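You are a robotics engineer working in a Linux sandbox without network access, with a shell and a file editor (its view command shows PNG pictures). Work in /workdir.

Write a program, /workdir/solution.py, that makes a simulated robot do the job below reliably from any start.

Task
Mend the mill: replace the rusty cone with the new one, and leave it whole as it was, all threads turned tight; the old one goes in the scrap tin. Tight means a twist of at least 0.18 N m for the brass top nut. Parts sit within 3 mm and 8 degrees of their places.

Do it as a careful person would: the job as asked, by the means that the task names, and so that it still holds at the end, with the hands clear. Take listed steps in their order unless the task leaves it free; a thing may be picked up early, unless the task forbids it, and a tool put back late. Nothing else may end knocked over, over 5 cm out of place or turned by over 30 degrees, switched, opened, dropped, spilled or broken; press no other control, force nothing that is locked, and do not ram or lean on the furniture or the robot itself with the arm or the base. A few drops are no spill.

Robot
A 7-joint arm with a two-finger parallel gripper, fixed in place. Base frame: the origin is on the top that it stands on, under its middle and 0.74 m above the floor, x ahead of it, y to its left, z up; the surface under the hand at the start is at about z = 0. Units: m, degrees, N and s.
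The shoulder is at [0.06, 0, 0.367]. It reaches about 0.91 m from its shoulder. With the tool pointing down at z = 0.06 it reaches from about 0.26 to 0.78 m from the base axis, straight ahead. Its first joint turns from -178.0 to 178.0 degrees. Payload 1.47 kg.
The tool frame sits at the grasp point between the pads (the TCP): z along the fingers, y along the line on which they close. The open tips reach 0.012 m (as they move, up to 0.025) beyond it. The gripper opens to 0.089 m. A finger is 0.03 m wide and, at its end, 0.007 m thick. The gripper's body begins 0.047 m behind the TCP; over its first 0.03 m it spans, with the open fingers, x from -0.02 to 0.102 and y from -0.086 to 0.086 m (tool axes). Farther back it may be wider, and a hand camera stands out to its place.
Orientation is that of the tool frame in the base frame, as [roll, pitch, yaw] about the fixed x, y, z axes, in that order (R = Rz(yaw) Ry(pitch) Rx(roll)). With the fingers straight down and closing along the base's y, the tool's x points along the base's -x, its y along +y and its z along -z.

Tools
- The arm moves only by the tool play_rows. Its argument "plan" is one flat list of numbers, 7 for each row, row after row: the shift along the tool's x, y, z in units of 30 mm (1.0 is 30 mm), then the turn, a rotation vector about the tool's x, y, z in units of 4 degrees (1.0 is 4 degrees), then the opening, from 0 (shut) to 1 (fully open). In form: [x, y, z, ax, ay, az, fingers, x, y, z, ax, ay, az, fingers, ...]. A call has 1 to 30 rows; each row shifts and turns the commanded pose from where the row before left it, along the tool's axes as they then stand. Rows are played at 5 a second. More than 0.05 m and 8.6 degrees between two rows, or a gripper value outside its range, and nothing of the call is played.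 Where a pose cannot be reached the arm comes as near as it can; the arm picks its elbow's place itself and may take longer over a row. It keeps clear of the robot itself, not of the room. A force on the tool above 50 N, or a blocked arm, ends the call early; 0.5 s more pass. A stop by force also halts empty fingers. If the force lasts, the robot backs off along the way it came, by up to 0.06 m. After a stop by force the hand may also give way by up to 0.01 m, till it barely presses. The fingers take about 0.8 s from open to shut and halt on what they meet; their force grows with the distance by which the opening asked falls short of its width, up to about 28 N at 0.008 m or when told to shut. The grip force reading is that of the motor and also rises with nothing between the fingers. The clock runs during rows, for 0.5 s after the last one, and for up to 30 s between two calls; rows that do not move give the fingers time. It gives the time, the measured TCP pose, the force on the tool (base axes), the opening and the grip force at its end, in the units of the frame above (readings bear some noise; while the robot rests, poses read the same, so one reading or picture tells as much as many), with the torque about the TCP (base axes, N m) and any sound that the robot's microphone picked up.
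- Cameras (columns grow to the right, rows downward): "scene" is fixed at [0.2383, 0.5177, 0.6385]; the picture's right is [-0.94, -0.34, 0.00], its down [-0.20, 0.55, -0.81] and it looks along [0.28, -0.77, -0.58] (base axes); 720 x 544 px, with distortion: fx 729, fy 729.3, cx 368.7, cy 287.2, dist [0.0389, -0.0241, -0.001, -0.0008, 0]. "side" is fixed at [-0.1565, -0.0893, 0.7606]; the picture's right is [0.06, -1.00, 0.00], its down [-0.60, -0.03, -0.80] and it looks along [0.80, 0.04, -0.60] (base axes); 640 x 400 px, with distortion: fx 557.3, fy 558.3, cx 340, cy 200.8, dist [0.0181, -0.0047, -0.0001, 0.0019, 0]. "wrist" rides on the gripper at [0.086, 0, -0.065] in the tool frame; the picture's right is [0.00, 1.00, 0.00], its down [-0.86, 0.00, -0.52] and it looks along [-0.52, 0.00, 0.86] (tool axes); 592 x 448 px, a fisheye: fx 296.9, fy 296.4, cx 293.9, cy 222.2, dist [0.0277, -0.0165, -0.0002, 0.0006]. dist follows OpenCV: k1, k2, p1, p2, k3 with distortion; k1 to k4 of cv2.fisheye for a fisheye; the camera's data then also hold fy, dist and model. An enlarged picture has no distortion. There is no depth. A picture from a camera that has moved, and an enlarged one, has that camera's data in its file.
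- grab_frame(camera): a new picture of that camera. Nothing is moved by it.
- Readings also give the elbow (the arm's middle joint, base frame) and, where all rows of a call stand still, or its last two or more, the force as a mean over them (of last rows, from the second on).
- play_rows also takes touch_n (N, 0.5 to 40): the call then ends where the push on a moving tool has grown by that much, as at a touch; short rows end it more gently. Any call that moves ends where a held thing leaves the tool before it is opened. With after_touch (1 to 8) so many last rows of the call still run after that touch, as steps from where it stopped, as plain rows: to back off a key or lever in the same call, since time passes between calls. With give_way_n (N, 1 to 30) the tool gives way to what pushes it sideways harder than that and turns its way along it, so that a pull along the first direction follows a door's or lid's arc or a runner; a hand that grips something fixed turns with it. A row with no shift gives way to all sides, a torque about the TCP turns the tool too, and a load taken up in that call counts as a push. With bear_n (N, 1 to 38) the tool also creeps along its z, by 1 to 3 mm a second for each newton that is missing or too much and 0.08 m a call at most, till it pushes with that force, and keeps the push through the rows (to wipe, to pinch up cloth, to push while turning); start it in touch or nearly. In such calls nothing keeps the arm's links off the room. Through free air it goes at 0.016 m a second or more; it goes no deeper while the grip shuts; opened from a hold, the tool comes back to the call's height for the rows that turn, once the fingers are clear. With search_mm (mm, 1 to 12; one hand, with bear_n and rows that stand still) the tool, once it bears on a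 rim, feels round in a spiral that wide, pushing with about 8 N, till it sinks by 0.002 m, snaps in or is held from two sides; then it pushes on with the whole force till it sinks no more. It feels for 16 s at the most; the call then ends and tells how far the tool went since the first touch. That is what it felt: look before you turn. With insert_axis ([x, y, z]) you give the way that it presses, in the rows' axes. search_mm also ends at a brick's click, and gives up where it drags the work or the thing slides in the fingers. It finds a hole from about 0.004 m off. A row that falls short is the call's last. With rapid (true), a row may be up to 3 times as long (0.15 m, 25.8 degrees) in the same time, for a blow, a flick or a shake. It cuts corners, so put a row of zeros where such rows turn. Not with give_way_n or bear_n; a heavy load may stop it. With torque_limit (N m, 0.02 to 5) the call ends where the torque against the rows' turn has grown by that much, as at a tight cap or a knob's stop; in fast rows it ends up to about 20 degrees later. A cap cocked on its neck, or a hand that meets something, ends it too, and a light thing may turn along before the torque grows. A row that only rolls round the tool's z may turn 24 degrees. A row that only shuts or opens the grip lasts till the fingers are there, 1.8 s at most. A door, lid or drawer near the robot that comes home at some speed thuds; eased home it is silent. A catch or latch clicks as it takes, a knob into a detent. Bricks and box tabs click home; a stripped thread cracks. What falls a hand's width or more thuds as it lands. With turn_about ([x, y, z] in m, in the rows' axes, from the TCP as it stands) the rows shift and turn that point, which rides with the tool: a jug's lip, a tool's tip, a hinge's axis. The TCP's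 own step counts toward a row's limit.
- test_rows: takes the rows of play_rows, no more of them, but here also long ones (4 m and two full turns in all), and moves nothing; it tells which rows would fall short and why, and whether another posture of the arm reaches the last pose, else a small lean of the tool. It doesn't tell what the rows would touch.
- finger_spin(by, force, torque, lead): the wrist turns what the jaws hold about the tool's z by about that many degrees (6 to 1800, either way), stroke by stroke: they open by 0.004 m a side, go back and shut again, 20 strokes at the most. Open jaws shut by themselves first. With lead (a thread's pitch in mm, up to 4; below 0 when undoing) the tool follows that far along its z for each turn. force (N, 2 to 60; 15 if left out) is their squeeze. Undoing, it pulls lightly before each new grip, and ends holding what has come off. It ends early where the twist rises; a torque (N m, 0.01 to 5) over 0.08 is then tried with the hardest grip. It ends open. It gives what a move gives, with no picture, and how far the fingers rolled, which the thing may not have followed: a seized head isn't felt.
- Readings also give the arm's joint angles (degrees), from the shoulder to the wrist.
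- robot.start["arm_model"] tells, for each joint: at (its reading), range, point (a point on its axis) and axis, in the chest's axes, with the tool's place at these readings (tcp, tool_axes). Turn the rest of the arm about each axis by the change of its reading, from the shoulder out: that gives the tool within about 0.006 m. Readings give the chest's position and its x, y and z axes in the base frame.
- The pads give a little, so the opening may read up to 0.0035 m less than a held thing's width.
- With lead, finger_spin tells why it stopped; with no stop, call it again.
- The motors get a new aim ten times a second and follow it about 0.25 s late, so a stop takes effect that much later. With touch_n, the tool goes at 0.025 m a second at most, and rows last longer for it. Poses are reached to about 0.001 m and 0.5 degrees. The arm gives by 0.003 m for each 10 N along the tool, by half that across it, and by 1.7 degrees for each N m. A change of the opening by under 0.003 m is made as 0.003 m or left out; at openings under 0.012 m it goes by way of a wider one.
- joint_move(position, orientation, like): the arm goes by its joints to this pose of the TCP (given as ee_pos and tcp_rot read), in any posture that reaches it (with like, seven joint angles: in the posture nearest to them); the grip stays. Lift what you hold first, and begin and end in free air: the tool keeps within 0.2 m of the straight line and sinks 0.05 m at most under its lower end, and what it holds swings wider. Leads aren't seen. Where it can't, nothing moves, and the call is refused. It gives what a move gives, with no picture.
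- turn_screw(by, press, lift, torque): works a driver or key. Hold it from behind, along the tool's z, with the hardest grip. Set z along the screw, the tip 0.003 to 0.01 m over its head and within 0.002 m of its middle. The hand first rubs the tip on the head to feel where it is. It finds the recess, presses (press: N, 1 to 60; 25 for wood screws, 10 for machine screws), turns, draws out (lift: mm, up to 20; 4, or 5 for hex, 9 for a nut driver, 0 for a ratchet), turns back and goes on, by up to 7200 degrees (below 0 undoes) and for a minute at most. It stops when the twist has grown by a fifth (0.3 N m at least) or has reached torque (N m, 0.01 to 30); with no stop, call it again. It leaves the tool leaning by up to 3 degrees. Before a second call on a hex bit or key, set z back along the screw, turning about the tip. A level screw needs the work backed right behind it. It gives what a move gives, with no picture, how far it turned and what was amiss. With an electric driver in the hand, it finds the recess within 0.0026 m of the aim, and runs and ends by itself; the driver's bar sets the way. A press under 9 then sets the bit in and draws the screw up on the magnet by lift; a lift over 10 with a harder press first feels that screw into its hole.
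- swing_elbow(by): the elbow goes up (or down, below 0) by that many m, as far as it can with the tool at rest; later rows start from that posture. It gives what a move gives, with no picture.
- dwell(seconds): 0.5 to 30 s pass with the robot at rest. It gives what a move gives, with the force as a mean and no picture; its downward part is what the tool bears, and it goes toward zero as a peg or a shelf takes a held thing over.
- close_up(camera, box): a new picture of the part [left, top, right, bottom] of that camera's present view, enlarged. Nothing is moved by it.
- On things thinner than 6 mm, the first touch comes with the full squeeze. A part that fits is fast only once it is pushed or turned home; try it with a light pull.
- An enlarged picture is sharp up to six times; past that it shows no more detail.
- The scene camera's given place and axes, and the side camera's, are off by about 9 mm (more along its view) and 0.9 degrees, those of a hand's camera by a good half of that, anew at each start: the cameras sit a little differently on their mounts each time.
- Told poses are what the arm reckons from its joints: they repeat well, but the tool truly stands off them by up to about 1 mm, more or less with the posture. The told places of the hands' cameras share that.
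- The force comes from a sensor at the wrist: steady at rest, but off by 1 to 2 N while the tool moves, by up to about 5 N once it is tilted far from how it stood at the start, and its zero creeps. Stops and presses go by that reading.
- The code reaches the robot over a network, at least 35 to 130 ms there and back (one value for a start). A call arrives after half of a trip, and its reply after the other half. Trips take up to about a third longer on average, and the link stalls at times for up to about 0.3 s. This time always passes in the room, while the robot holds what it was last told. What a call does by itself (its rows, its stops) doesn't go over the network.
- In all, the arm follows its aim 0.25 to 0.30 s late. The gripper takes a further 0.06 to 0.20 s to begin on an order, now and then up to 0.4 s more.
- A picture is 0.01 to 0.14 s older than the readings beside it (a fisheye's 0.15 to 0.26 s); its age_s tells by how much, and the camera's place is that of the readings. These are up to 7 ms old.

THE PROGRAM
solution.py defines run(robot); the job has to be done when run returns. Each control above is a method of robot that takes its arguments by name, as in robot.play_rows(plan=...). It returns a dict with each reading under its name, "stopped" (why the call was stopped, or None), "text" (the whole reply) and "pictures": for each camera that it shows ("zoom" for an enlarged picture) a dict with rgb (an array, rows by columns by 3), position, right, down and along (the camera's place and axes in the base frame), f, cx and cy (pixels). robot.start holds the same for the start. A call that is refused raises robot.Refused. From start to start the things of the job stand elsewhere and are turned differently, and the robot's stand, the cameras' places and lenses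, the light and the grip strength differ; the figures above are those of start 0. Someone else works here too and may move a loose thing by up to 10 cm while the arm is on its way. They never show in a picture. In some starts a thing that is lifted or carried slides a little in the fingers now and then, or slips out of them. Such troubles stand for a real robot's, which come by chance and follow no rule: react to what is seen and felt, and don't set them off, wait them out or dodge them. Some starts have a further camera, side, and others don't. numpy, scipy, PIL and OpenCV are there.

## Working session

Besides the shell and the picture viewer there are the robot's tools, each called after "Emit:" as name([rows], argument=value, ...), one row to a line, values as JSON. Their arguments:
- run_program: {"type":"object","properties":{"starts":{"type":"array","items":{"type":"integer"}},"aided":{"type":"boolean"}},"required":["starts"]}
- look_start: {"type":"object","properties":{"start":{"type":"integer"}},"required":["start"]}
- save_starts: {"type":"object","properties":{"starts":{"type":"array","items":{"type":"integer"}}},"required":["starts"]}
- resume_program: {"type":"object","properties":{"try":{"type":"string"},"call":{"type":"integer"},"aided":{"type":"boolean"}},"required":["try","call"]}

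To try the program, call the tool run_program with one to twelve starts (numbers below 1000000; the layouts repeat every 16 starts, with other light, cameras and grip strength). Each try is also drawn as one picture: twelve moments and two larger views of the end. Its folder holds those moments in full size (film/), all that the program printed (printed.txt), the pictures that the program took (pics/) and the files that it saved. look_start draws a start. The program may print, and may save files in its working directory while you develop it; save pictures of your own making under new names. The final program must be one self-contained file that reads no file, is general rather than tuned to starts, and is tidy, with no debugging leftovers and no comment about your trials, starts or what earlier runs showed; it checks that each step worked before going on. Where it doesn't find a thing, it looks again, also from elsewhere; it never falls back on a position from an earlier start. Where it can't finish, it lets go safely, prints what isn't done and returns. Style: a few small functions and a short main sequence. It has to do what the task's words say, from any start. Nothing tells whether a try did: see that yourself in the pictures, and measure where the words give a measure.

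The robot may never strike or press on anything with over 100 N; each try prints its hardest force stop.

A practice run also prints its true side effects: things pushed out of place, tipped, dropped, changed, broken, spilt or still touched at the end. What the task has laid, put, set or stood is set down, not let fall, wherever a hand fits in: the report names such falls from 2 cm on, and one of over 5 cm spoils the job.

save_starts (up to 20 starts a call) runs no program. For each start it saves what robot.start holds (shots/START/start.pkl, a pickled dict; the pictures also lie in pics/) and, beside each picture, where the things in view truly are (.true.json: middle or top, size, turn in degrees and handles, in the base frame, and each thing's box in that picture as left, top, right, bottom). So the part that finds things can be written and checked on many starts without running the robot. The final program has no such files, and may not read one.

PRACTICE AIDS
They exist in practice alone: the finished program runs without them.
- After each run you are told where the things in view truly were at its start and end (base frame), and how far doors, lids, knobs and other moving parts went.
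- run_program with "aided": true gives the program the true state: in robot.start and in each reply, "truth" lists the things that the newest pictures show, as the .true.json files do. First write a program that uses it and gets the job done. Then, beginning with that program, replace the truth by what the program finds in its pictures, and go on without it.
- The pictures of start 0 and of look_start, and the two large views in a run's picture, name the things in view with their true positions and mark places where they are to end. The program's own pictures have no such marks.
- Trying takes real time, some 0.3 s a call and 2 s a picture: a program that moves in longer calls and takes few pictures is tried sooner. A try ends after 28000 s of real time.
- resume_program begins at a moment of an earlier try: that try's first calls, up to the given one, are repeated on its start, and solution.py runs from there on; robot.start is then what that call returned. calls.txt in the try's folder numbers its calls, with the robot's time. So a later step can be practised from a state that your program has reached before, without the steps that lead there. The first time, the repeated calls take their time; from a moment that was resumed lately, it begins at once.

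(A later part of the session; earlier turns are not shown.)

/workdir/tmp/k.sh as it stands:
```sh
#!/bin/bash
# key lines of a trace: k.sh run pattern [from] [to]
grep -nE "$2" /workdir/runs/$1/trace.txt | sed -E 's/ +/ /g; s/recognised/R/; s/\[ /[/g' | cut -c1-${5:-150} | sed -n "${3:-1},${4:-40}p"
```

Emit:
run_program(starts=[16,17,18,19,20,21,22,23,24,25,26,27], aided=true)

```text
start 16: the program did not end by itself; ended at 39 s after 18 calls; force stops 0; side effects: none; picture: runs/017_start16/film.png
truly, at the start (base frame, m): pimento mill middle [0.551, -0.008, 0.081], turned -97.0 degrees; new cone middle [0.508, -0.229, 0.026], turned -17.0 degrees; mill crank middle [0.547, -0.041, 0.155], turned -97.0 degrees; brass top nut middle [0.551, -0.008, 0.161], turned -97.0 degrees; rusty cone middle [0.551, -0.008, 0.112], turned -97.0 degrees; scrap tin top [0.401, -0.154, 0.004], turned -44.0 degrees; scrap tin middle [0.401, -0.154, 0.011], turned -44.0 degrees; wooden pusher middle [0.33, -0.026, 0.035], turned -45.0 degrees
truly, at the end (base frame, m): pimento mill middle [0.551, -0.008, 0.081], turned -97.0 degrees; new cone middle [0.508, -0.229, 0.026], turned -17.0 degrees; mill crank middle [0.547, -0.041, 0.155], turned -97.0 degrees; brass top nut middle [0.551, -0.008, 0.161], turned -97.0 degrees; rusty cone middle [0.551, -0.008, 0.112], turned -97.0 degrees; scrap tin top [0.401, -0.154, 0.004], turned -44.0 degrees; pimento mill leaflet middle [0.738, 0.111, 0.133], turned -47.0 degrees; grater crank middle [0.423, 0.084, 0.016], turned 45.0 degrees; wooden pusher middle [0.33, -0.026, 0.035], turned -45.0 degrees; grater drum middle [0.409, 0.185, 0.046], turned -45.0 degrees; scrap tin middle [0.401, -0.154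, 0.011], turned -44.0 degrees; crank grip middle [0.346, 0.134, 0.023], turned -45.0 degrees; thumb nut middle [0.317, 0.054, 0.012], turned -45.0 degrees; thumb nut middle [0.273, 0.01, 0.012], turned -45.0 degrees; lock pin middle [0.25, 0.073, 0.009], turned -45.0 degrees

start 17: the program ran to its end; ended at 1488 s after 368 calls; force stops 0; side effects: none; picture: runs/017_start17/film.png
truly, at the start (base frame, m): pimento mill middle [0.301, -0.66, 0.081], turned -132.0 degrees; new cone middle [0.255, -0.43, 0.026], turned 149.0 degrees; mill crank middle [0.28, -0.685, 0.155], turned -132.0 degrees; brass top nut middle [0.301, -0.66, 0.161], turned -132.0 degrees; rusty cone middle [0.301, -0.66, 0.112], turned -132.0 degrees; scrap tin top [0.132, -0.532, 0.004], turned -95.0 degrees; wooden pusher middle [0.165, -0.352, 0.035], turned -90.0 degrees; grater crank middle [0.308, -0.34, 0.016], turned 0.0 degrees; thumb nut middle [0.212, -0.286, 0.012], turned -90.0 degrees; thumb nut middle [0.15, -0.286, 0.012], turned -90.0 degrees; crank grip middle [0.29, -0.25, 0.023], turned -90.0 degrees; scrap tin middle [0.132, -0.532, 0.011], turned -95.0 degrees; grater drum middle [0.37, -0.258, 0.046], turned -90.0 degrees; lock pin middle [0.178, -0.225, 0.009], turned -90.0 degrees; pimento mill leaflet middle [0.549, -0.529, 0.133], turned -88.0 degrees
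truly, at the end (base frame, m): pimento mill middle [0.302, -0.659, 0.081], turned -132.0 degrees; new cone middle [0.302, -0.658, 0.112], turned 116.0 degrees; mill crank middle [0.281, -0.683, 0.155], turned -131.0 degrees; brass top nut middle [0.302, -0.659, 0.161], turned -70.0 degrees; rusty cone middle [0.133, -0.532, 0.03], turned 102.0 degrees; scrap tin top [0.132, -0.532, 0.004], turned -95.0 degrees; scrap tin middle [0.132, -0.532, 0.011], turned -95.0 degrees; wooden pusher middle [0.165, -0.352, 0.035], turned -90.0 degrees; thumb nut middle [0.15, -0.286, 0.012], turned -90.0 degrees; thumb nut middle [0.212, -0.286, 0.012], turned -90.0 degrees; grater crank middle [0.308, -0.34, 0.016], turned 0.0 degrees; lock pin middle [0.178, -0.225, 0.009], turned -90.0 degrees; crank grip middle [0.29, -0.25, 0.023], turned -90.0 degrees; grater drum middle [0.37, -0.258, 0.046], turned -90.0 degrees; pimento mill leaflet middle [0.549, -0.529, 0.133], turned -88.0 degrees
Trouble: the mill is nowhere to be seen
Trouble: the crank does not stay put
Trouble: the fingers met something on their way to the crank

start 18: the program ran to its end; ended at 870 s after 192 calls; force stops 0; side effects: none; picture: runs/017_start18/film.png
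truly, at the start (base frame, m): pimento mill middle [0.341, -0.596, 0.081], turned -136.0 degrees; new cone middle [0.289, -0.347, 0.026], turned 111.0 degrees; mill crank middle [0.317, -0.619, 0.155], turned -136.0 degrees; brass top nut middle [0.341, -0.596, 0.161], turned -136.0 degrees; rusty cone middle [0.341, -0.596, 0.112], turned -136.0 degrees; scrap tin top [0.1, -0.584, 0.004], turned -17.0 degrees; wooden pusher middle [0.165, -0.302, 0.035], turned -90.0 degrees; grater crank middle [0.308, -0.29, 0.016], turned 0.0 degrees; grater drum middle [0.37, -0.208, 0.046], turned -90.0 degrees; crank grip middle [0.29, -0.2, 0.023], turned -90.0 degrees; thumb nut middle [0.212, -0.236, 0.012], turned -90.0 degrees; pimento mill leaflet middle [0.56, -0.479, 0.133], turned -95.0 degrees; thumb nut middle [0.15, -0.236, 0.012], turned -90.0 degrees; lock pin middle [0.178, -0.175, 0.009], turned -90.0 degrees
truly, at the end (base frame, m): pimento mill middle [0.342, -0.595, 0.081], turned -136.0 degrees; new cone middle [0.342, -0.594, 0.112], turned -52.0 degrees; mill crank middle [0.319, -0.617, 0.155], turned -135.0 degrees; brass top nut middle [0.342, -0.595, 0.161], turned 97.0 degrees; rusty cone middle [0.099, -0.586, 0.03], turned 96.0 degrees; scrap tin top [0.1, -0.584, 0.004], turned -17.0 degrees; scrap tin middle [0.1, -0.584, 0.011], turned -17.0 degrees; wooden pusher middle [0.165, -0.302, 0.035], turned -90.0 degrees; thumb nut middle [0.15, -0.236, 0.012], turned -90.0 degrees; grater crank middle [0.308, -0.29, 0.016], turned 0.0 degrees; thumb nut middle [0.212, -0.236, 0.012], turned -90.0 degrees

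start 19: the program ran to its end; ended at 1395 s after 388 calls; force stops 0; side effects: none; picture: runs/017_start19/film.png
truly, at the start (base frame, m): pimento mill middle [0.227, -0.411, 0.081], turned -101.0 degrees; new cone middle [0.152, -0.544, 0.026], turned 88.0 degrees; mill crank middle [0.221, -0.444, 0.155], turned -101.0 degrees; brass top nut middle [0.227, -0.411, 0.161], turned -101.0 degrees; rusty cone middle [0.227, -0.411, 0.112], turned -101.0 degrees; scrap tin top [0.319, -0.578, 0.004], turned -114.0 degrees; wooden pusher middle [0.165, -0.252, 0.035], turned -90.0 degrees; grater crank middle [0.308, -0.24, 0.016], turned 0.0 degrees; pimento mill leaflet middle [0.56, -0.437, 0.133], turned -94.0 degrees; thumb nut middle [0.212, -0.186, 0.012], turned -90.0 degrees; grater drum middle [0.37, -0.158, 0.046], turned -90.0 degrees; scrap tin middle [0.319, -0.578, 0.011], turned -114.0 degrees; crank grip middle [0.29, -0.15, 0.023], turned -90.0 degrees; thumb nut middle [0.15, -0.186, 0.012], turned -90.0 degrees
truly, at the end (base frame, m): pimento mill middle [0.227, -0.411, 0.081], turned -101.0 degrees; new cone middle [0.227, -0.411, 0.112], turned 55.0 degrees; mill crank middle [0.22, -0.445, 0.152], turned -101.0 degrees; brass top nut middle [0.14, -0.392, 0.011], turned -100.0 degrees; rusty cone middle [0.316, -0.582, 0.03], turned -167.0 degrees; scrap tin top [0.319, -0.578, 0.004], turned -114.0 degrees; wooden pusher middle [0.165, -0.252, 0.035], turned -90.0 degrees; grater crank middle [0.308, -0.24, 0.016], turned 0.0 degrees; scrap tin middle [0.319, -0.578, 0.011], turned -114.0 degrees; thumb nut middle [0.212, -0.186, 0.012], turned -90.0 degrees; thumb nut middle [0.15, -0.186, 0.012], turned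 -90.0 degrees; crank grip middle [0.29, -0.15, 0.023], turned -90.0 degrees; grater drum middle [0.37, -0.158, 0.046], turned -90.0 degrees; pimento mill leaflet middle [0.56, -0.437, 0.133], turned -94.0 degrees
Trouble: the part slipped out of the fingers
Trouble: the fingers cannot get at the top nut
Trouble: the fingers cannot get at the top nut
Trouble: the fingers cannot get at the top nut
Trouble: the fingers cannot get at the top nut
Trouble: the fingers cannot get at the top nut
Trouble: the fingers cannot get at the top nut
Trouble: the fingers cannot get at the top nut
Trouble: the fingers cannot get at the top nut
Trouble: the fingers cannot get at the top nut
Trouble: the fingers cannot get at the top nut
Trouble: the fingers cannot get at the top nut

start 20: the program ran to its end; ended at 893 s after 192 calls; force stops 0; side effects: none; picture: runs/017_start20/film.png
truly, at the start (base frame, m): pimento mill middle [0.39, -0.564, 0.081], turned -89.0 degrees; new cone middle [0.211, -0.423, 0.026], turned -178.0 degrees; mill crank middle [0.39, -0.597, 0.155], turned -89.0 degrees; brass top nut middle [0.39, -0.564, 0.161], turned -89.0 degrees; rusty cone middle [0.39, -0.564, 0.112], turned -89.0 degrees; scrap tin top [0.331, -0.371, 0.004], turned 127.0 degrees; wooden pusher middle [0.215, -0.252, 0.035], turned -90.0 degrees; thumb nut middle [0.262, -0.186, 0.012], turned -90.0 degrees; scrap tin middle [0.331, -0.371, 0.011], turned 127.0 degrees; thumb nut middle [0.2, -0.186, 0.012], turned -90.0 degrees; grater crank middle [0.358, -0.24, 0.016], turned 0.0 degrees; crank grip middle [0.34, -0.15, 0.023], turned -90.0 degrees; grater drum middle [0.42, -0.158, 0.046], turned -90.0 degrees; lock pin middle [0.229,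 -0.125, 0.009], turned -90.0 degrees
truly, at the end (base frame, m): pimento mill middle [0.391, -0.564, 0.081], turned -89.0 degrees; new cone middle [0.392, -0.564, 0.112], turned -159.0 degrees; mill crank middle [0.391, -0.597, 0.155], turned -91.0 degrees; brass top nut middle [0.391, -0.564, 0.161], turned 147.0 degrees; rusty cone middle [0.332, -0.371, 0.03], turned 8.0 degrees; scrap tin top [0.331, -0.371, 0.004], turned 127.0 degrees; scrap tin middle [0.331, -0.371, 0.011], turned 127.0 degrees; grater crank middle [0.358, -0.24, 0.016], turned 0.0 degrees; wooden pusher middle [0.215, -0.252, 0.035], turned -90.0 degrees; thumb nut middle [0.262, -0.186, 0.012], turned -90.0 degrees; grater drum middle [0.42, -0.158, 0.046], turned -90.0 degrees; pimento mill leaflet middle [0.612, -0.441, 0.133], turned -94.0 degrees; thumb nut middle [0.2, -0.186, 0.012], turned -90.0 degrees; lock pin middle [0.229, -0.125, 0.009], turned -90.0 degrees; green grater base middle [0.37, -0.005, 0.023], turned -90.0 degrees

start 21: the program ran to its end; ended at 1851 s after 447 calls; force stops 0; side effects: none; picture: runs/017_start21/film.png
truly, at the start (base frame, m): pimento mill middle [0.633, -0.072, 0.081], turned -27.0 degrees; new cone middle [0.494, -0.333, 0.026], turned 47.0 degrees; mill crank middle [0.663, -0.087, 0.155], turned -27.0 degrees; brass top nut middle [0.633, -0.072, 0.161], turned -27.0 degrees; rusty cone middle [0.633, -0.072, 0.112], turned -27.0 degrees; scrap tin top [0.44, -0.164, 0.004], turned 68.0 degrees; scrap tin middle [0.44, -0.164, 0.011], turned 68.0 degrees; wooden pusher middle [0.33, -0.026, 0.035], turned -45.0 degrees
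truly, at the end (base frame, m): pimento mill middle [0.633, -0.072, 0.081], turned -27.0 degrees; new cone middle [0.633, -0.072, 0.112], turned -1.0 degrees; mill crank middle [0.662, -0.086, 0.155], turned -27.0 degrees; brass top nut middle [0.633, -0.072, 0.161], turned 152.0 degrees; rusty cone middle [0.439, -0.165, 0.03], turned -137.0 degrees; scrap tin top [0.44, -0.164, 0.004], turned 68.0 degrees; scrap tin middle [0.44, -0.164, 0.011], turned 68.0 degrees; wooden pusher middle [0.33, -0.026, 0.035], turned -45.0 degrees; thumb nut middle [0.273, 0.01, 0.012], turned -45.0 degrees; thumb nut middle [0.317, 0.054, 0.012], turned -45.0 degrees; grater crank middle [0.423, 0.084, 0.016], turned 45.0 degrees; crank grip middle [0.346, 0.134, 0.023], turned -45.0 degrees; lock pin middle [0.25, 0.073, 0.009], turned -45.0 degrees; grater drum middle [0.409, 0.185, 0.046], turned -45.0 degrees
Trouble: the crank does not stay put
Trouble: the arm did not get where it was sent
Trouble: the crank does not stay put
Trouble: the arm did not get where it was sent
Trouble: the fingers did not get the top nut

start 22: the program ran to its end; ended at 935 s after 193 calls; force stops 0; side effects: none; picture: runs/017_start22/film.png
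truly, at the start (base frame, m): pimento mill middle [0.342, -0.511, 0.081], turned -88.0 degrees; new cone middle [0.195, -0.497, 0.026], turned 119.0 degrees; mill crank middle [0.343, -0.544, 0.155], turned -88.0 degrees; brass top nut middle [0.342, -0.511, 0.161], turned -88.0 degrees; rusty cone middle [0.342, -0.511, 0.112], turned -88.0 degrees; scrap tin top [0.125, -0.597, 0.004], turned 99.0 degrees; grater drum middle [0.37, -0.208, 0.046], turned -90.0 degrees; crank grip middle [0.29, -0.2, 0.023], turned -90.0 degrees; grater crank middle [0.308, -0.29, 0.016], turned 0.0 degrees; pimento mill leaflet middle [0.551, -0.487, 0.133], turned -90.0 degrees; wooden pusher middle [0.165, -0.302, 0.035], turned -90.0 degrees; thumb nut middle [0.212, -0.236, 0.012], turned -90.0 degrees
truly, at the end (base frame, m): pimento mill middle [0.344, -0.511, 0.081], turned -88.0 degrees; new cone middle [0.344, -0.51, 0.112], turned -158.0 degrees; mill crank middle [0.344, -0.543, 0.155], turned -91.0 degrees; brass top nut middle [0.344, -0.511, 0.161], turned 125.0 degrees; rusty cone middle [0.123, -0.595, 0.03], turned 154.0 degrees; scrap tin top [0.125, -0.597, 0.004], turned 99.0 degrees; scrap tin middle [0.125, -0.597, 0.011], turned 99.0 degrees; wooden pusher middle [0.165, -0.302, 0.035], turned -90.0 degrees; thumb nut middle [0.15, -0.236, 0.012], turned -90.0 degrees; grater crank middle [0.308, -0.29, 0.016], turned 0.0 degrees; thumb nut middle [0.212, -0.236, 0.012], turned -90.0 degrees

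start 23: the simulator could not run this start; take another

start 24: the simulator could not run this start; take another

start 25: the program ran to its end; ended at 3536 s after 751 calls; force stops 0; side effects: none; picture: runs/017_start25/film.png
truly, at the start (base frame, m): pimento mill middle [0.387, -0.444, 0.081], turned -107.0 degrees; new cone middle [0.074, -0.564, 0.026], turned 14.0 degrees; mill crank middle [0.377, -0.476, 0.155], turned -107.0 degrees; brass top nut middle [0.387, -0.444, 0.161], turned -107.0 degrees; rusty cone middle [0.387, -0.445, 0.112], turned -107.0 degrees; scrap tin top [0.222, -0.419, 0.004], turned -46.0 degrees; grater drum middle [0.42, -0.208, 0.046], turned -90.0 degrees; crank grip middle [0.34, -0.2, 0.023], turned -90.0 degrees; coconut grater leaflet middle [0.634, -0.02, 0.133], turned -90.0 degrees; green grater base middle [0.37, -0.055, 0.023], turned -90.0 degrees; grater crank middle [0.358, -0.29, 0.016], turned 0.0 degrees; thumb nut middle [0.262, -0.236, 0.012], turned -90.0 degrees; lock pin middle [0.228, -0.175, 0.009], turned -90.0 degrees; wooden pusher middle [0.215, -0.302, 0.035], turned -90.0 degrees; thumb nut middle [0.2, -0.236, 0.012], turned -90.0 degrees; coconut chunk middle [0.225, 0.015, 0.012], turned -78.0 degrees
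truly, at the end (base frame, m): pimento mill middle [0.386, -0.443, 0.081], turned -108.0 degrees; new cone middle [0.386, -0.442, 0.112], turned 29.0 degrees; mill crank middle [0.384, -0.475, 0.155], turned -95.0 degrees; brass top nut middle [0.386, -0.443, 0.161], turned -131.0 degrees; rusty cone middle [0.222, -0.418, 0.03], turned 165.0 degrees; scrap tin top [0.222, -0.419, 0.004], turned -46.0 degrees; scrap tin middle [0.222, -0.419, 0.011], turned -46.0 degrees; wooden pusher middle [0.215, -0.302, 0.035], turned -90.0 degrees; thumb nut middle [0.2, -0.236, 0.012], turned -90.0 degrees; thumb nut middle [0.262, -0.236, 0.012], turned -90.0 degrees; grater crank middle [0.358, -0.29, 0.016], turned 0.0 degrees; crank grip middle [0.34, -0.2, 0.023], turned -90.0 degrees; lock pin middle [0.228, -0.175, 0.009], turned -90.0 degrees; grater drum middle [0.42, -0.208, 0.046], turned -90.0 degrees; pimento mill leaflet middle [0.621, -0.47, 0.133], turned -89.0 degrees
Trouble: the crank did not sit in its place
Trouble: the crank did not sit in its place
Trouble: the crank did not sit in its place
Trouble: the crank did not sit in its place
Trouble: the crank did not sit in its place
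Trouble: the crank did not sit in its place

start 26: the simulator could not run this start; take another

start 27: the program ran to its end; ended at 3644 s after 888 calls; force stops 0; side effects: none; picture: runs/017_start27/film.png
truly, at the start (base frame, m): pimento mill middle [0.341, -0.48, 0.081], turned -40.0 degrees; new cone middle [0.16, -0.73, 0.026], turned 32.0 degrees; mill crank middle [0.366, -0.502, 0.155], turned -40.0 degrees; brass top nut middle [0.341, -0.48, 0.161], turned -40.0 degrees; rusty cone middle [0.341, -0.48, 0.112], turned -40.0 degrees; scrap tin top [0.13, -0.555, 0.004], turned -30.0 degrees; wooden pusher middle [0.165, -0.352, 0.035], turned -90.0 degrees; thumb nut middle [0.15, -0.286, 0.012], turned -90.0 degrees; scrap tin middle [0.13, -0.555, 0.011], turned -30.0 degrees; thumb nut middle [0.212, -0.286, 0.012], turned -90.0 degrees; grater crank middle [0.308, -0.34, 0.016], turned 0.0 degrees; lock pin middle [0.178, -0.225, 0.009], turned -90.0 degrees; crank grip middle [0.29, -0.25, 0.023], turned -90.0 degrees; grater drum middle [0.37, -0.258, 0.046], turned -90.0 degrees
truly, at the end (base frame, m): pimento mill middle [0.343, -0.481, 0.081], turned -40.0 degrees; new cone middle [0.344, -0.481, 0.112], turned 86.0 degrees; mill crank middle [0.369, -0.501, 0.155], turned -39.0 degrees; brass top nut middle [0.343, -0.481, 0.161], turned -149.0 degrees; rusty cone middle [0.13, -0.555, 0.03], turned -127.0 degrees; scrap tin top [0.13, -0.555, 0.004], turned -30.0 degrees; scrap tin middle [0.13, -0.555, 0.011], turned -30.0 degrees; wooden pusher middle [0.165, -0.352, 0.035], turned -90.0 degrees; thumb nut middle [0.15, -0.286, 0.012], turned -90.0 degrees; thumb nut middle [0.212, -0.286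, 0.012], turned -90.0 degrees; grater crank middle [0.308, -0.34, 0.016], turned 0.0 degrees; lock pin middle [0.178, -0.225, 0.009], turned -90.0 degrees; crank grip middle [0.29, -0.25, 0.023], turned -90.0 degrees; grater drum middle [0.37, -0.258, 0.046], turned -90.0 degrees
Trouble: the crank does not stay put
Trouble: the new cone did not go on the shaft
Trouble: the arm did not get where it was sent
Trouble: the crank does not stay put
Trouble: the crank does not stay put
Trouble: the crank does not stay put
Trouble: the crank does not stay put
Trouble: the crank does not stay put
Trouble: the crank does not stay put
Trouble: the crank does not stay put
Trouble: the arm did not get where it was sent
```

```bash
cd /workdir && ls runs/017_start16 runs/017_start23 runs/017_start24 runs/017_start26 2>&1 | head -40; tail -5 runs/017_start16/printed.txt; tail -12 runs/017_start16/trace.txt | cut -c1-200; for s in 17 18 19 20 21 22 25 27; do tail -1 runs/017_start$s/trace.txt; done
```

```text
runs/017_start16:
calls.txt
film
film.png
pics
printed.txt
solution.py
trace.txt

runs/017_start23:
pics
printed.txt
solution.py
trace.txt

runs/017_start24:
pics
printed.txt
solution.py
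trace.txt

runs/017_start26:
pics
printed.txt
solution.py
trace.txt
11 pic 4 close_up
    recognised mill True like 0.67 tint [7 6] [546.1  -7.3  86.1] y83.4 t0.0 err [-4.9  0.7  5.1] y-97 t0
12 29s play_r [544.9  -6.5 330.7] y60 l-0 F [ 0.   0.3 -0.2] w88.8 j [-15   3  15 113  -1  64 120]  
13 pic 5 close_up
14 33s play_r [544.8  -6.8 250. ] y-210 l-0 F [-0.1  0.1  0.2] w88.8 j [-24   8  24 121  -4  51  33]  
15 34s play_r [544.3  -6.8 240.2] y-210 l-0 F [ 0.  -0.1  0.2] w88.8 j [-24   9  24 122  -5  50  33]  
16 pic 6 close_up
17 39s play_r [544.7  -6.5 270.2] y-120 l-0 F [0. 0. 0.] w88.8 j [-29   7  29 119  -4  54 -57]  
18 pic 7 close_up
    recognised mill True like 0.79 tint [9 5] [550.5  -8.2  86.1] y83.7 t0.0 err [-0.5 -0.2  5.1] y-97 t0
    recognised mill True like 0.79 tint [10  6] [550.5  -8.2  86.1] y83.7 t0.0 err [-0.5 -0.2  5.1] y-97 t0
    recognised mill True like 0.84 tint [10  5] [550.5  -8.2  86.1] y83.7 t0.0 err [-0.5 -0.2  5.1] y-97 t0
cpu 315.34657228000003
cpu 139.582334635
cpu 287.860464414
cpu 138.76033095499997
cpu 423.744131445
cpu 140.950420774
cpu 302.596448555
cpu 997.640162358
```

```bash
cd /workdir && tmp/k.sh 017_start17 'TROUBLE|==|recognised|calibrate' 1 70 170
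```

```text
3:== survey mill
12: R mill False like 0.44 tint [9 8] [300.1 -652.1 86.1] y54.5 t0.0 err [-0.9 7.9 5.1] y-132 t0
15: R mill False like 0.23 tint [33 26] [301.6 -606.7 86.1] y48.0 t0.0 err [0.6 53.3 5.1] y-132 t0
26: R mill False like 0.38 tint [15 8] [292.2 -661.9 86.1] y42.4 t0.0 err [-8.8 -1.9 5.1] y-132 t0
29: R mill False like 0.31 tint [10 9] [286.3 -652.5 86.1] y51.9 t0.0 err [-14.7 7.5 5.1] y-132 t0
39: R mill False like 0.21 tint [-31 27] [334.3 -181. 86.1] y-0.2 t0.0 err [33.3 479. 5.1] y-132 t0
42: R mill False like 0.27 tint [7 10] [220.7 -471.3 86.1] y40.1 t0.0 err [-80.3 188.7 5.1] y-132 t0
57:!! TROUBLE the mill is nowhere to be seen
58:== back_off
62:== survey mill
72: R mill True like 0.46 tint [8 7] [309.5 -648.2 86.1] y42.8 t0.0 err [8.5 11.8 5.1] y-132 t0
80: R mill True like 0.77 tint [15 9] [301.6 -659.9 86.1] y48.8 t0.0 err [0.6 0.1 5.1] y-132 t0
81: R mill True like 0.82 tint [12 10] [301.6 -659.9 86.1] y48.8 t0.0 err [0.6 0.1 5.1] y-132 t0
82: R mill True like 0.84 tint [14 9] [301.6 -659.9 86.1] y48.8 t0.0 err [0.6 0.1 5.1] y-132 t0
84: calibrate [4.2 -2.6 -12.9 -4.2 -2.9 -10.4] crank -130.9
85:== survey scrap tin
96: R scrap tin True like 0.81 tint [7 10] [132.2 -533.6 21.7] y85.7 t0.0 err [0.2 -1.6 10.7] y-95 t0
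97:== survey new cone
102: R new cone True like 0.64 tint [34 42] [254.9 -430.5 26. ] y-0.0 t0.0 err [-0.1 -0.5 -0. ] y149 t0
103:== clear_mill
104:== put_aside top nut
107: R mill True like 0.80 tint [12 9] [301.6 -659.7 86.1] y48.2 t0.0 err [0.6 0.3 5.1] y-132 t0
122:== set_down
134: R top nut True like 0.87 tint [26 84] [-4.9 -627.7 10.6] y73.0 t0.0 err [0.1 0.3 -0.4] y88 t0
135:== put_aside crank
138: R mill True like 0.64 tint [11 6] [301.7 -659.9 80.5] y48.7 t0.0 err [-0.3 0.1 -0.5] y-132 t0
149:== set_down
160: R crank True like 0.88 tint [44 9] [29.4 -404.6 17. ] y-176.4 t0.0 err [0.4 0.4 -0. ] y-177 t0
161:== scrap rusty cone
164: R mill True like 0.78 tint [11 7] [301.6 -659.7 80.5] y48.7 t0.0 err [-0.4 0.3 -0.5] y-132 t0
177: R scrap tin True like 0.88 tint [5 7] [132. -532.1 21.8] y85.8 t0.0 err [0. -0.1 10.8] y-95 t0
178:== set_down
189: R rusty cone True like 0.91 tint [50 32] [133.3 -531.5 30. ] y-117.9 t0.0 err [0.3 0.5 0. ] y102 t0
190:== check_tin
193: R scrap tin True like 0.88 tint [4 7] [131.8 -531.7 21.8] y85.7 t0.0 err [-0.2 0.3 10.8] y-95 t0
196: R rusty cone True like 0.90 tint [51 34] [133.2 -531.7 30. ] y-113.9 t0.0 err [0.2 0.3 0. ] y102 t0
197:== put_on new cone
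198:== fetch new cone
201: R new cone True like 0.59 tint [26 28] [255.3 -430.4 26. ] y-8.0 t0.0 err [0.3 -0.4 -0. ] y149 t0
204: R new cone True like 0.64 tint [35 45] [255.1 -429.1 26. ] y-16.0 t0.0 err [0.1 0.9 0. ] y149 t0
211: R mill True like 0.92 tint [7 7] [301.9 -658.8 80.5] y49.1 t0.0 err [-0.1 1.2 -0.5] y-132 t0
222: R mill True like 0.74 tint [7 7] [301.6 -660. 80.5] y48.5 t0.0 err [-0.4 0. -0.5] y-132 t0
228:== put_on crank
229:== fetch crank
232: R crank True like 0.85 tint [59 11] [29.4 -404.9 17. ] y-176.5 t0.0 err [0.4 0.1 -0. ] y-177 t0
236: R crank False like 0.86 tint [24 7] [29.6 -404.5 17. ] y-176.5 t0.0 err [0.6 0.5 -0. ] y-177 t0
237:== survey crank
248: R crank True like 0.81 tint [79 18] [29.2 -405.4 17. ] y-177.1 t0.0 err [0.2 -0.4 -0. ] y-177 t0
252: R crank False like 0.88 tint [22 6] [30.1 -404.5 17. ] y-176.5 t0.0 err [1.1 0.5 -0. ] y-177 t0
253:== survey crank
264: R crank True like 0.83 tint [82 18] [29.2 -405.3 17. ] y-177.2 t0.0 err [0.2 -0.3 -0. ] y-177 t0
268: R crank False like 0.87 tint [22 7] [29.9 -404.6 17. ] y-176.4 t0.0 err [0.9 0.4 -0. ] y-177 t0
269:== survey crank
280: R crank True like 0.82 tint [89 22] [29.4 -405.5 17. ] y-175.5 t0.0 err [0.4 -0.5 -0. ] y-177 t0
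284: R crank False like 0.87 tint [23 7] [29.9 -404.6 17. ] y-176.5 t0.0 err [0.9 0.4 -0. ] y-177 t0
285:== survey crank
296: R crank True like 0.84 tint [80 18] [29.2 -405.3 17. ] y-177.4 t0.0 err [0.2 -0.3 -0. ] y-177 t0
300: R crank False like 0.87 tint [15 7] [30.1 -404.6 17. ] y-176.5 t0.0 err [1.1 0.4 -0. ] y-177 t0
301:== survey crank
312: R crank True like 0.88 tint [86 21] [29.4 -405.3 17. ] y-176.1 t0.0 err [0.4 -0.3 -0. ] y-177 t0
316: R crank False like 0.87 tint [20 6] [29.7 -404.5 17. ] y-176.5 t0.0 err [0.7 0.5 -0. ] y-177 t0
317:!! TROUBLE the crank does not stay put
318:== back_off
322:== survey crank
333: R crank True like 0.84 tint [85 20] [29.3 -405.2 17. ] y-176.0 t0.0 err [0.3 -0.2 -0. ] y-177 t0
334:== clear_mill
335:== put_on new cone
336:== put_on crank
337:== fetch crank
340: R crank True like 0.87 tint [44 8] [29.2 -404.8 17. ] y-176.4 t0.0 err [0.2 0.2 -0. ] y-177 t0
```

```bash
cd /workdir && cat runs/017_start16/calls.txt | tail -4; wc -c runs/017_start{16,23,24,26}/printed.txt; for s in 23 24 26; do echo "--- $s"; cat runs/017_start$s/printed.txt; wc -l runs/017_start$s/trace.txt; tail -5 runs/017_start$s/trace.txt | cut -c1-200; ls runs/017_start$s/pics | wc -l; done; ls -la --time-style=full-iso runs/017_start*/trace.txt; free -g; nproc; df -h /workdir | tail -1; du -sh runs
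```

```text
15 34.3 s play_rows
16 34.4 s close_up
17 38.8 s play_rows
18 38.9 s close_up
0 runs/017_start16/printed.txt
0 runs/017_start23/printed.txt
0 runs/017_start24/printed.txt
0 runs/017_start26/printed.txt
0 total
--- 23
160 runs/017_start23/trace.txt
124 pic 46 close_up
125 632s play_r [ 379.6 -501.2  249.2] y12 l-0 F [ 0.  -0.6 -0.1] w38.5 j [-45  29 -16  92   9  61 106]  
126 633s play_r [ 379.8 -501.2  249.1] y-3 l-0 F [ 0.  -0.3  0. ] w38.5 j [-43  29 -18  92  10  61 119]  
127 pic 47 close_up
    see_on_shaft crank like 0.11 dzNone None 
102
--- 24
10 runs/017_start24/trace.txt
5 8s play_r [  30.6 -498.8  359.5] y-266 l-0 F [-0.2  0.2  0.5] w88.8 j [-92   5  -1 106   0  69  -7]  
6 pic 2 grab_frame
7 13s play_r [  30.5 -498.7  359.9] y-147 l-0 F [-0.1  0.4  0.3] w88.8 j [ -92    4   -1  106    0   69 -127]  
8 pic 3 grab_frame
9 23s play_r [  31.3 -498.7  360.3] y7 l0 F [ 0.2  0.1 -0.1] w88.8 j [-79   5 -14 106   1  70  79]  
14
--- 26
18 runs/017_start26/trace.txt
12 pic 5 close_up
13 30s play_r [ 377.4 -406.4  249.4] y-257 l0 F [0.3 0.1 0.4] w88.8 j [-45  14  -7 113   2  53  24]  
14 31s play_r [ 377.6 -406.8  239.9] y-258 l0 F [0.4 0.4 0.1] w88.8 j [-45  14  -7 114   2  52  24]  
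15 pic 6 close_up
16 35s play_r [ 377.7 -406.4  269.6] y-167 l-0 F [ 0.1  0.5 -0.3] w88.8 j [-52  12   0 112   0  56 -65]  
20
-rw-r--r-- 1 agent agent  1617 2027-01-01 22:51:30.281571075 +0000 runs/017_start16/trace.txt
-rw-r--r-- 1 agent agent 37415 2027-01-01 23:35:16.029696602 +0000 runs/017_start17/trace.txt
-rw-r--r-- 1 agent agent 21713 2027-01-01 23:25:11.349667695 +0000 runs/017_start18/trace.txt
-rw-r--r-- 1 agent agent 40845 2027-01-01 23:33:08.565690509 +0000 runs/017_start19/trace.txt
-rw-r--r-- 1 agent agent 22202 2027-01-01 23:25:20.413668128 +0000 runs/017_start20/trace.txt
-rw-r--r-- 1 agent agent 45408 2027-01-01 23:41:34.813714711 +0000 runs/017_start21/trace.txt
-rw-r--r-- 1 agent agent 22355 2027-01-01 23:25:47.757669435 +0000 runs/017_start22/trace.txt
-rw-r--r-- 1 agent agent 12489 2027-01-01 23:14:16.569636392 +0000 runs/017_start23/trace.txt
-rw-r--r-- 1 agent agent   611 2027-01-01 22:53:51.569577830 +0000 runs/017_start24/trace.txt
-rw-r--r-- 1 agent agent 88086 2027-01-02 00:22:02.429830766 +0000 runs/017_start25/trace.txt
-rw-r--r-- 1 agent agent  1172 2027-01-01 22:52:19.121573410 +0000 runs/017_start26/trace.txt
-rw-r--r-- 1 agent agent 85408 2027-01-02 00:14:46.181809911 +0000 runs/017_start27/trace.txt
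               total        used        free      shared  buff/cache   available
Mem:               3           0           3           0           0           3
Swap:              0           0           0
2
/dev/vda        252G  4.1G   78G   6% /
2.7G	runs
```

```bash
cd /workdir; dmesg 2>/dev/null | grep -i -E "oom|killed" | tail -5; grep -n "== put_on crank" runs/017_start25/trace.txt | head -3; awk 'NR>=228 && NR<=300' runs/017_start25/trace.txt | grep -v " pic " | sed -E 's/ +/ /g; s/\[ /[/g' | cut -c1-170
```

```text
185:== put_on crank
347:== put_on crank
414:== put_on crank
 see_held crank True like 0.55 [-0.3 0. 25.7] lean 4.6 err [1.6 -1.4 -2.2] y-92 t1
175 684s play_r touch_n=6 [387.1 -444.5 164.3] y87 l-1 F [-0.3 0.5 1.1] w22.8 j [-35 28 -21 110 14 42 29] stopped in row 2: the force on the tool changed by as much as wa
176 685s play_r [387. -444.5 164.2] y87 l-1 F [-0.4 0.4 1. ] w38.4 j [-35 28 -21 110 14 42 29] 
177 687s play_r [385.8 -443.2 214.1] y87 l-1 F [-0.3 -0.1 1.2] w38.4 j [-33 23 -22 109 12 49 31] 
178 688s play_r [388.7 -445. 249.9] y-259 l0 F [-0.5 0.4 1.1] w38.4 j [-35 21 -21 104 9 57 19] 
 recognised mill True like 0.62 tint [3 5] [388.7 -445.6 80.5] y72.7 t0.0 err [1.7 -0.6 -0.5] y-107 t0
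180 691s play_r [388.7 -445.1 249.7] y-259 l0 F [-0.5 0.4 1. ] w38.4 j [-35 21 -21 104 9 56 19] 
182 695s play_r [388.7 -445.7 249.9] y11 l0 F [-0.2 0.5 0.9] w38.4 j [-23 24 -35 103 16 58 104] 
 see_on_shaft crank like 0.62 dz1.5 [386.2 -479.2 153.4] y-93.9 t5.3 err [1.2 -0.2 1.4] y-93 t7
== put_on top nut
== fetch top nut
184 704s play_r [235.3 -597.3 250.4] y-243 l-0 F [-0.3 0.4 0.9] w42.3 j [-59 35 -19 83 12 64 -18] 
 recognised top nut True like 0.83 tint [22 78] [233.1 -598.1 10.6] y42.5 t0.0 err [0.1 -2.1 -0.4] y110 t0
186 707s play_r [232.6 -597.6 76.4] y-243 l0 F [-0.4 0.3 1.2] w42.3 j [-62 50 -15 88 17 45 -21] 
 recognised top nut True like 0.73 tint [27 77] [234.9 -598.2 10.6] y38.5 t0.0 err [1.9 -2.2 -0.4] y110 t0
188 708s play_r [234.7 -598. 76.7] y-247 l-0 F [-0.1 0.2 1.2] w42.3 j [-61 50 -16 87 18 45 -17] 
189 711s play_r touch_n=6 [235. -598.3 27.1] y-247 l-0 F [-0.2 0.3 1.2] w42.3 j [-62 57 -15 85 19 41 -18] 
190 713s play_r [235. -598.2 27.3] y-247 l-0 F [0. 0.5 1.3] w26.0 j [-62 57 -15 85 19 41 -18] 
191 715s play_r touch_n=15 [235.2 -598.1 57.1] y-247 l-0 F [-0.6 0.4 0.4] w26.0 j [-61 53 -16 86 18 43 -17] 
192 719s play_r [319.8 -458.6 250.3] y-259 l0 F [-0.5 0.2 0.4] w26.0 j [-41 17 -22 110 8 55 13] 
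 recognised mill True like 0.65 tint [3 3] [388.4 -445.5 80.5] y72.8 t0.0 err [1.4 -0.5 -0.5] y-107 t0
194 722s play_r [388.8 -445.3 249.9] y-259 l0 F [-0.4 0.1 0.4] w26.0 j [-36 21 -19 104 8 57 20] 
195 724s play_r [389. -445.7 213.1] y-259 l0 F [-0.6 0. 0.4] w26.0 j [-37 24 -19 106 10 52 19] 
 see_held top nut True like 0.71 [-0.1 -0. 25.9] lean -0.0 err [1.9 -1.6 0.8] y98 t0
197 726s play_r [388.6 -445.7 192. ] y-259 l0 F [-0.3 0.5 0.6] w26.0 j [-37 26 -18 107 10 49 18] 
198 727s play_r touch_n=6 [388.5 -446.1 185.6] y-259 l0 F [-0.6 0.2 1.9] w26.0 j [-37 27 -18 107 11 48 18] stopped in row 2: the force on the tool changed by as much as w
== tighten
199 789s finger by=900 force=30 lead=1.25 torque=0.27 [388.2 -444.8 181.4] y-260 l-1 F [-0.2 0.8 1.2] w39.2 j [-33 28 -22 108 13 47 18] 900.0 
200 852s finger by=900 force=30 lead=1.25 torque=0.27 [388.2 -444.6 176.6] y-260 l-1 F [-0.3 0.4 0.6] w39.2 j [-32 28 -24 108 14 47 18] 900.0 
201 892s finger by=900 force=30 lead=1.25 torque=0.27 [388.5 -444.9 175.2] y-243 l-0 F [-0.4 0.5 0.6] w39.2 j [-35 28 -20 108 12 46 1] 388.0 the twist at the wrist rose t
202 893s play_r [388.4 -444.9 175.2] y-243 l-0 F [-0.4 0.6 0.6] w42.0 j [-35 28 -20 108 12 46 1] 
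203 894s play_r [388.6 -443.9 225.2] y-243 l-0 F [0. 0.7 0.6] w42.0 j [-34 23 -22 106 10 52 3] 
204 896s play_r [388.7 -445.4 250.6] y-259 l-0 F [0.1 0.5 0.5] w42.0 j [-32 22 -25 104 11 57 18] 
 recognised mill True like 0.63 tint [4 6] [388.4 -445.7 86.1] y72.8 t0.0 err [1.4 -0.7 5.1] y-107 t0
206 898s play_r [388.7 -445.3 250.4] y-259 l-0 F [0.1 0.6 0.5] w42.0 j [-32 22 -25 104 11 57 18] 
208 902s play_r [388.4 -445.4 250.3] y11 l-0 F [-0.2 0.9 0.4] w42.0 j [-20 25 -39 103 18 58 103] 
 see_on_shaft top nut like 0.57 dz0.1 [388.4 -445.7 161.7] y-0.0 t0.0 err [1.4 -0.7 0.7] y83 t0
210 906s play_r [388.4 -445.5 250.2] y-259 l-0 F [0. 0.6 0.6] w42.0 j [-32 22 -25 104 11 57 18] 
 recognised mill True like 0.63 tint [4 5] [388.3 -445.4 86.1] y72.8 t0.0 err [1.3 -0.4 5.1] y-107 t0
212 908s play_r [388.4 -445.5 250.2] y-259 l-0 F [-0.1 0.6 0.5] w42.0 j [-32 22 -25 104 11 57 18] 
214 912s play_r [388.5 -445. 249.8] y11 l0 F [0.1 1. 0.2] w42.0 j [-20 25 -39 104 18 58 103] 
 see_on_shaft crank like 0.38 dz12.2 [385.5 -479.2 162.8] y-94.2 t7.7 err [-0.5 -2.2 7.8] y-93 t0
== put_aside top nut
216 924s play_r [388.6 -445.4 249.9] y-259 l0 F [0.1 1. 0.4] w42.0 j [-32 22 -25 103 11 57 18] 
 recognised mill True like 0.63 tint [4 5] [388.4 -445.5 86.1] y72.8 t0.0 err [1.4 -0.5 5.1] y-107 t0
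218 925s play_r [388.5 -445.4 249.8] y-259 l0 F [0.1 0.9 0.3] w42.0 j [-32 22 -25 103 11 57 18] 
220 930s play_r [388.2 -445.4 249.9] y11 l0 F [0.1 1. 0.3] w42.0 j [-20 25 -39 103 19 58 103] 
 see_on_shaft top nut like 0.63 dz-0.1 [388.4 -445.5 161.5] y-0.0 t0.0 err [1.4 -0.5 0.5] y83 t0
222 935s play_r [388.5 -445.4 250.5] y-225 l-0 F [0.1 1.1 0.3] w42.0 j [-36 21 -20 104 8 56 -14] 
223 936s play_r [388.2 -445.2 228.3] y-225 l-0 F [-0.1 0.9 0.5] w42.0 j [-36 23 -20 105 9 53 -15] 
224 940s play_r touch_n=6 [388.2 -445.1 177.8] y-225 l-0 F [0.2 0.5 0.4] w42.0 j [-37 28 -18 108 11 47 -16] 
225 1013s finger by=-900 force=30 lead=-1.25 [388.3 -444.3 182.2] y-46 l0 F [0.3 0.8 0.6] w41.3 j [-79 28 28 108 -19 48 -175] -900.0 
226 1014s play_r [388.9 -445.4 181.3] y-46 l-0 F [0.3 0.8 0.3] w41.3 j [-80 30 30 107 -19 49 -175] 
227 1089s finger by=-900 force=30 lead=-1.25 [388. -444.1 186.5] y-46 l0 F [0.1 0.7 0.4] w39.2 j [-80 28 30 108 -19 48 -175] -900.0 
228 1090s play_r [388.9 -445.5 184.3] y-46 l-0 F [0.1 0.7 0.4] w42.0 j [-80 29 30 107 -19 49 -175] 
229 1135s finger by=-900 force=30 lead=-1.25 [388. -443.7 191.1] y-46 l0 F [0.2 1.3 -0.5] w25.6 j [-81 28 31 107 -18 50 -175] -540.0 it has come off its thread and is sti
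230 1136s play_r touch_n=15 [388.1 -443.9 194.2] y-46 l0 F [-0.1 1.1 -0.2] w25.6 j [-81 28 31 107 -18 50 -176] 
```

```bash
cd /workdir && for s in 21 27; do echo "--- $s"; grep -n -B4 -E "TROUBLE the (arm|fingers|new)" runs/017_start$s/trace.txt | sed -E 's/ +/ /g; s/\[ /[/g' | cut -c1-190; done; echo; grep -n -B6 "TROUBLE the fingers" runs/017_start17/trace.txt | sed -E 's/ +/ /g; s/\[ /[/g' | cut -c1-190
```

```text
--- 21
300- recognised crank False like 0.90 tint [34 2] [491.9 24.7 17. ] y73.7 t0.0 err [-0.1 0.7 -0. ] y73 t0
301-== survey crank
302-230 973s play_r [483.6 -8. 354. ] y81 l-0 F [0.7 0. -0.5] w39.4 j [-2 -10 1 123 0 67 98] 
303-231 975s play_r [483.3 -7.7 366.7] y59 l-0 F [0.5 0.1 -0.6] w39.4 j [-4 -10 2 122 0 69 119] 
304:!! TROUBLE the arm did not get where it was sent
--
464-356 1497s play_r [483. -7.3 365.8] y-233 l0 F [0.8 0.4 -0.5] w39.1 j [16 -10 -16 121 -3 69 55] 
465-357 pic 127 close_up
466- recognised crank True like 0.86 tint [71 9] [491.6 23.4 17. ] y73.9 t0.0 err [-0.4 -0.6 -0. ] y73 t0
467-358 1504s play_r [483.2 -8.9 256. ] y-106 l0 F [0.8 0.2 -0.5] w39.1 j [22 -4 -23 133 -2 51 -74] 
468:!! TROUBLE the arm did not get where it was sent
--
521-395 1578s play_r touch_n=6 [365.7 -310.8 26.1] y-228 l-0 F [0.6 0.3 -0.2] w42.5 j [-8 39 -31 129 53 25 -36] 
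522-396 1580s play_r [365.5 -310.7 26. ] y-228 l-0 F [0.6 0.3 -0.2] w0.0 j [-8 39 -31 129 53 25 -36] 
523-397 1582s play_r [365.5 -310.7 25.9] y-228 l-0 F [0.6 0.3 -0.3] w42.5 j [-8 39 -31 129 53 25 -36] 
524-398 1583s play_r [365.8 -310.4 76.7] y-228 l-0 F [0.8 0.3 -0.5] w42.5 j [-2 32 -40 133 44 29 -29] 
525:!! TROUBLE the fingers did not get the top nut
--- 27
273-209 976s play_r touch_n=6 [340.3 -479.8 136.8] y-265 l-9 F [-0.4 0.4 0.1] w17.2 j [-55 28 -4 117 -5 27 30] stopped in row 2: the force on the tool changed by as much as was asked; the co
274-210 994s play_r bear_n=8 search_mm=3 [341.2 -479. 135.9] y-266 l-10 F [-3.6 1.3 7.9] w17.2 j [-53 28 -6 117 -4 27 31] 
275-211 pic 76 close_up
276- see_held new cone True like 0.41 [-6.4 0.3 46.7] lean 10.9 err [-0.7 -1.2 2.8] y-14 t0
277:!! TROUBLE the new cone did not go on the shaft
278-== back_off
279-212 997s dwell seconds=2 [341.2 -479. 135.9] y-266 l-10 F [-3.4 1.1 7.6] w17.2 j [-53 28 -6 117 -4 27 31] 
280-213 999s play_r [342.1 -476.5 243.9] y-265 l-9 F [0.1 -0.2 -1.4] w17.2 j [-52 16 -6 114 -4 42 30] 
281:!! TROUBLE the arm did not get where it was sent
--
1053-799 pic 344 close_up
1054- recognised crank False like 0.85 tint [38 5] [-33.4 -500.4 17. ] y-164.3 t0.0 err [-0.4 0.6 -0. ] y-163 t0
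1055-== survey crank
1056-800 3260s play_r [-35.6 -507.3 355.3] y-32 l0 F [-0.3 0.4 -0.2] w39.6 j [-32 36 -87 101 37 80 86] 
1057:!! TROUBLE the arm did not get where it was sent

374-289 1136s play_r [61.6 -403.9 71.5] y4 l0 F [0.5 0.6 -0.1] w39.6 j [42 -30 -138 139 -48 26 120] 
375-290 pic 111 close_up
376- recognised crank True like 0.84 tint [84 20] [29.9 -404.8 17. ] y-176.5 t0.0 err [0.9 0.2 -0. ] y-177 t0
377-291 1138s play_r [62.7 -403.3 71.4] y4 l0 F [0.4 0.6 -0.1] w39.6 j [43 -30 -138 139 -48 26 121] 
378-292 1141s play_r touch_n=6 [62.5 -403.9 24.1] y4 l0 F [0.6 0. 0.5] w39.6 j [50 -37 -148 135 -58 22 129] stopped in row 3: the force on the tool changed by as much as was asked; the comma
379-293 1142s play_r [62.8 -402.6 76.7] y4 l0 F [0.3 0.4 -0.2] w39.6 j [41 -29 -137 139 -47 26 120] 
380:!! TROUBLE the fingers met something on their way to the crank
```

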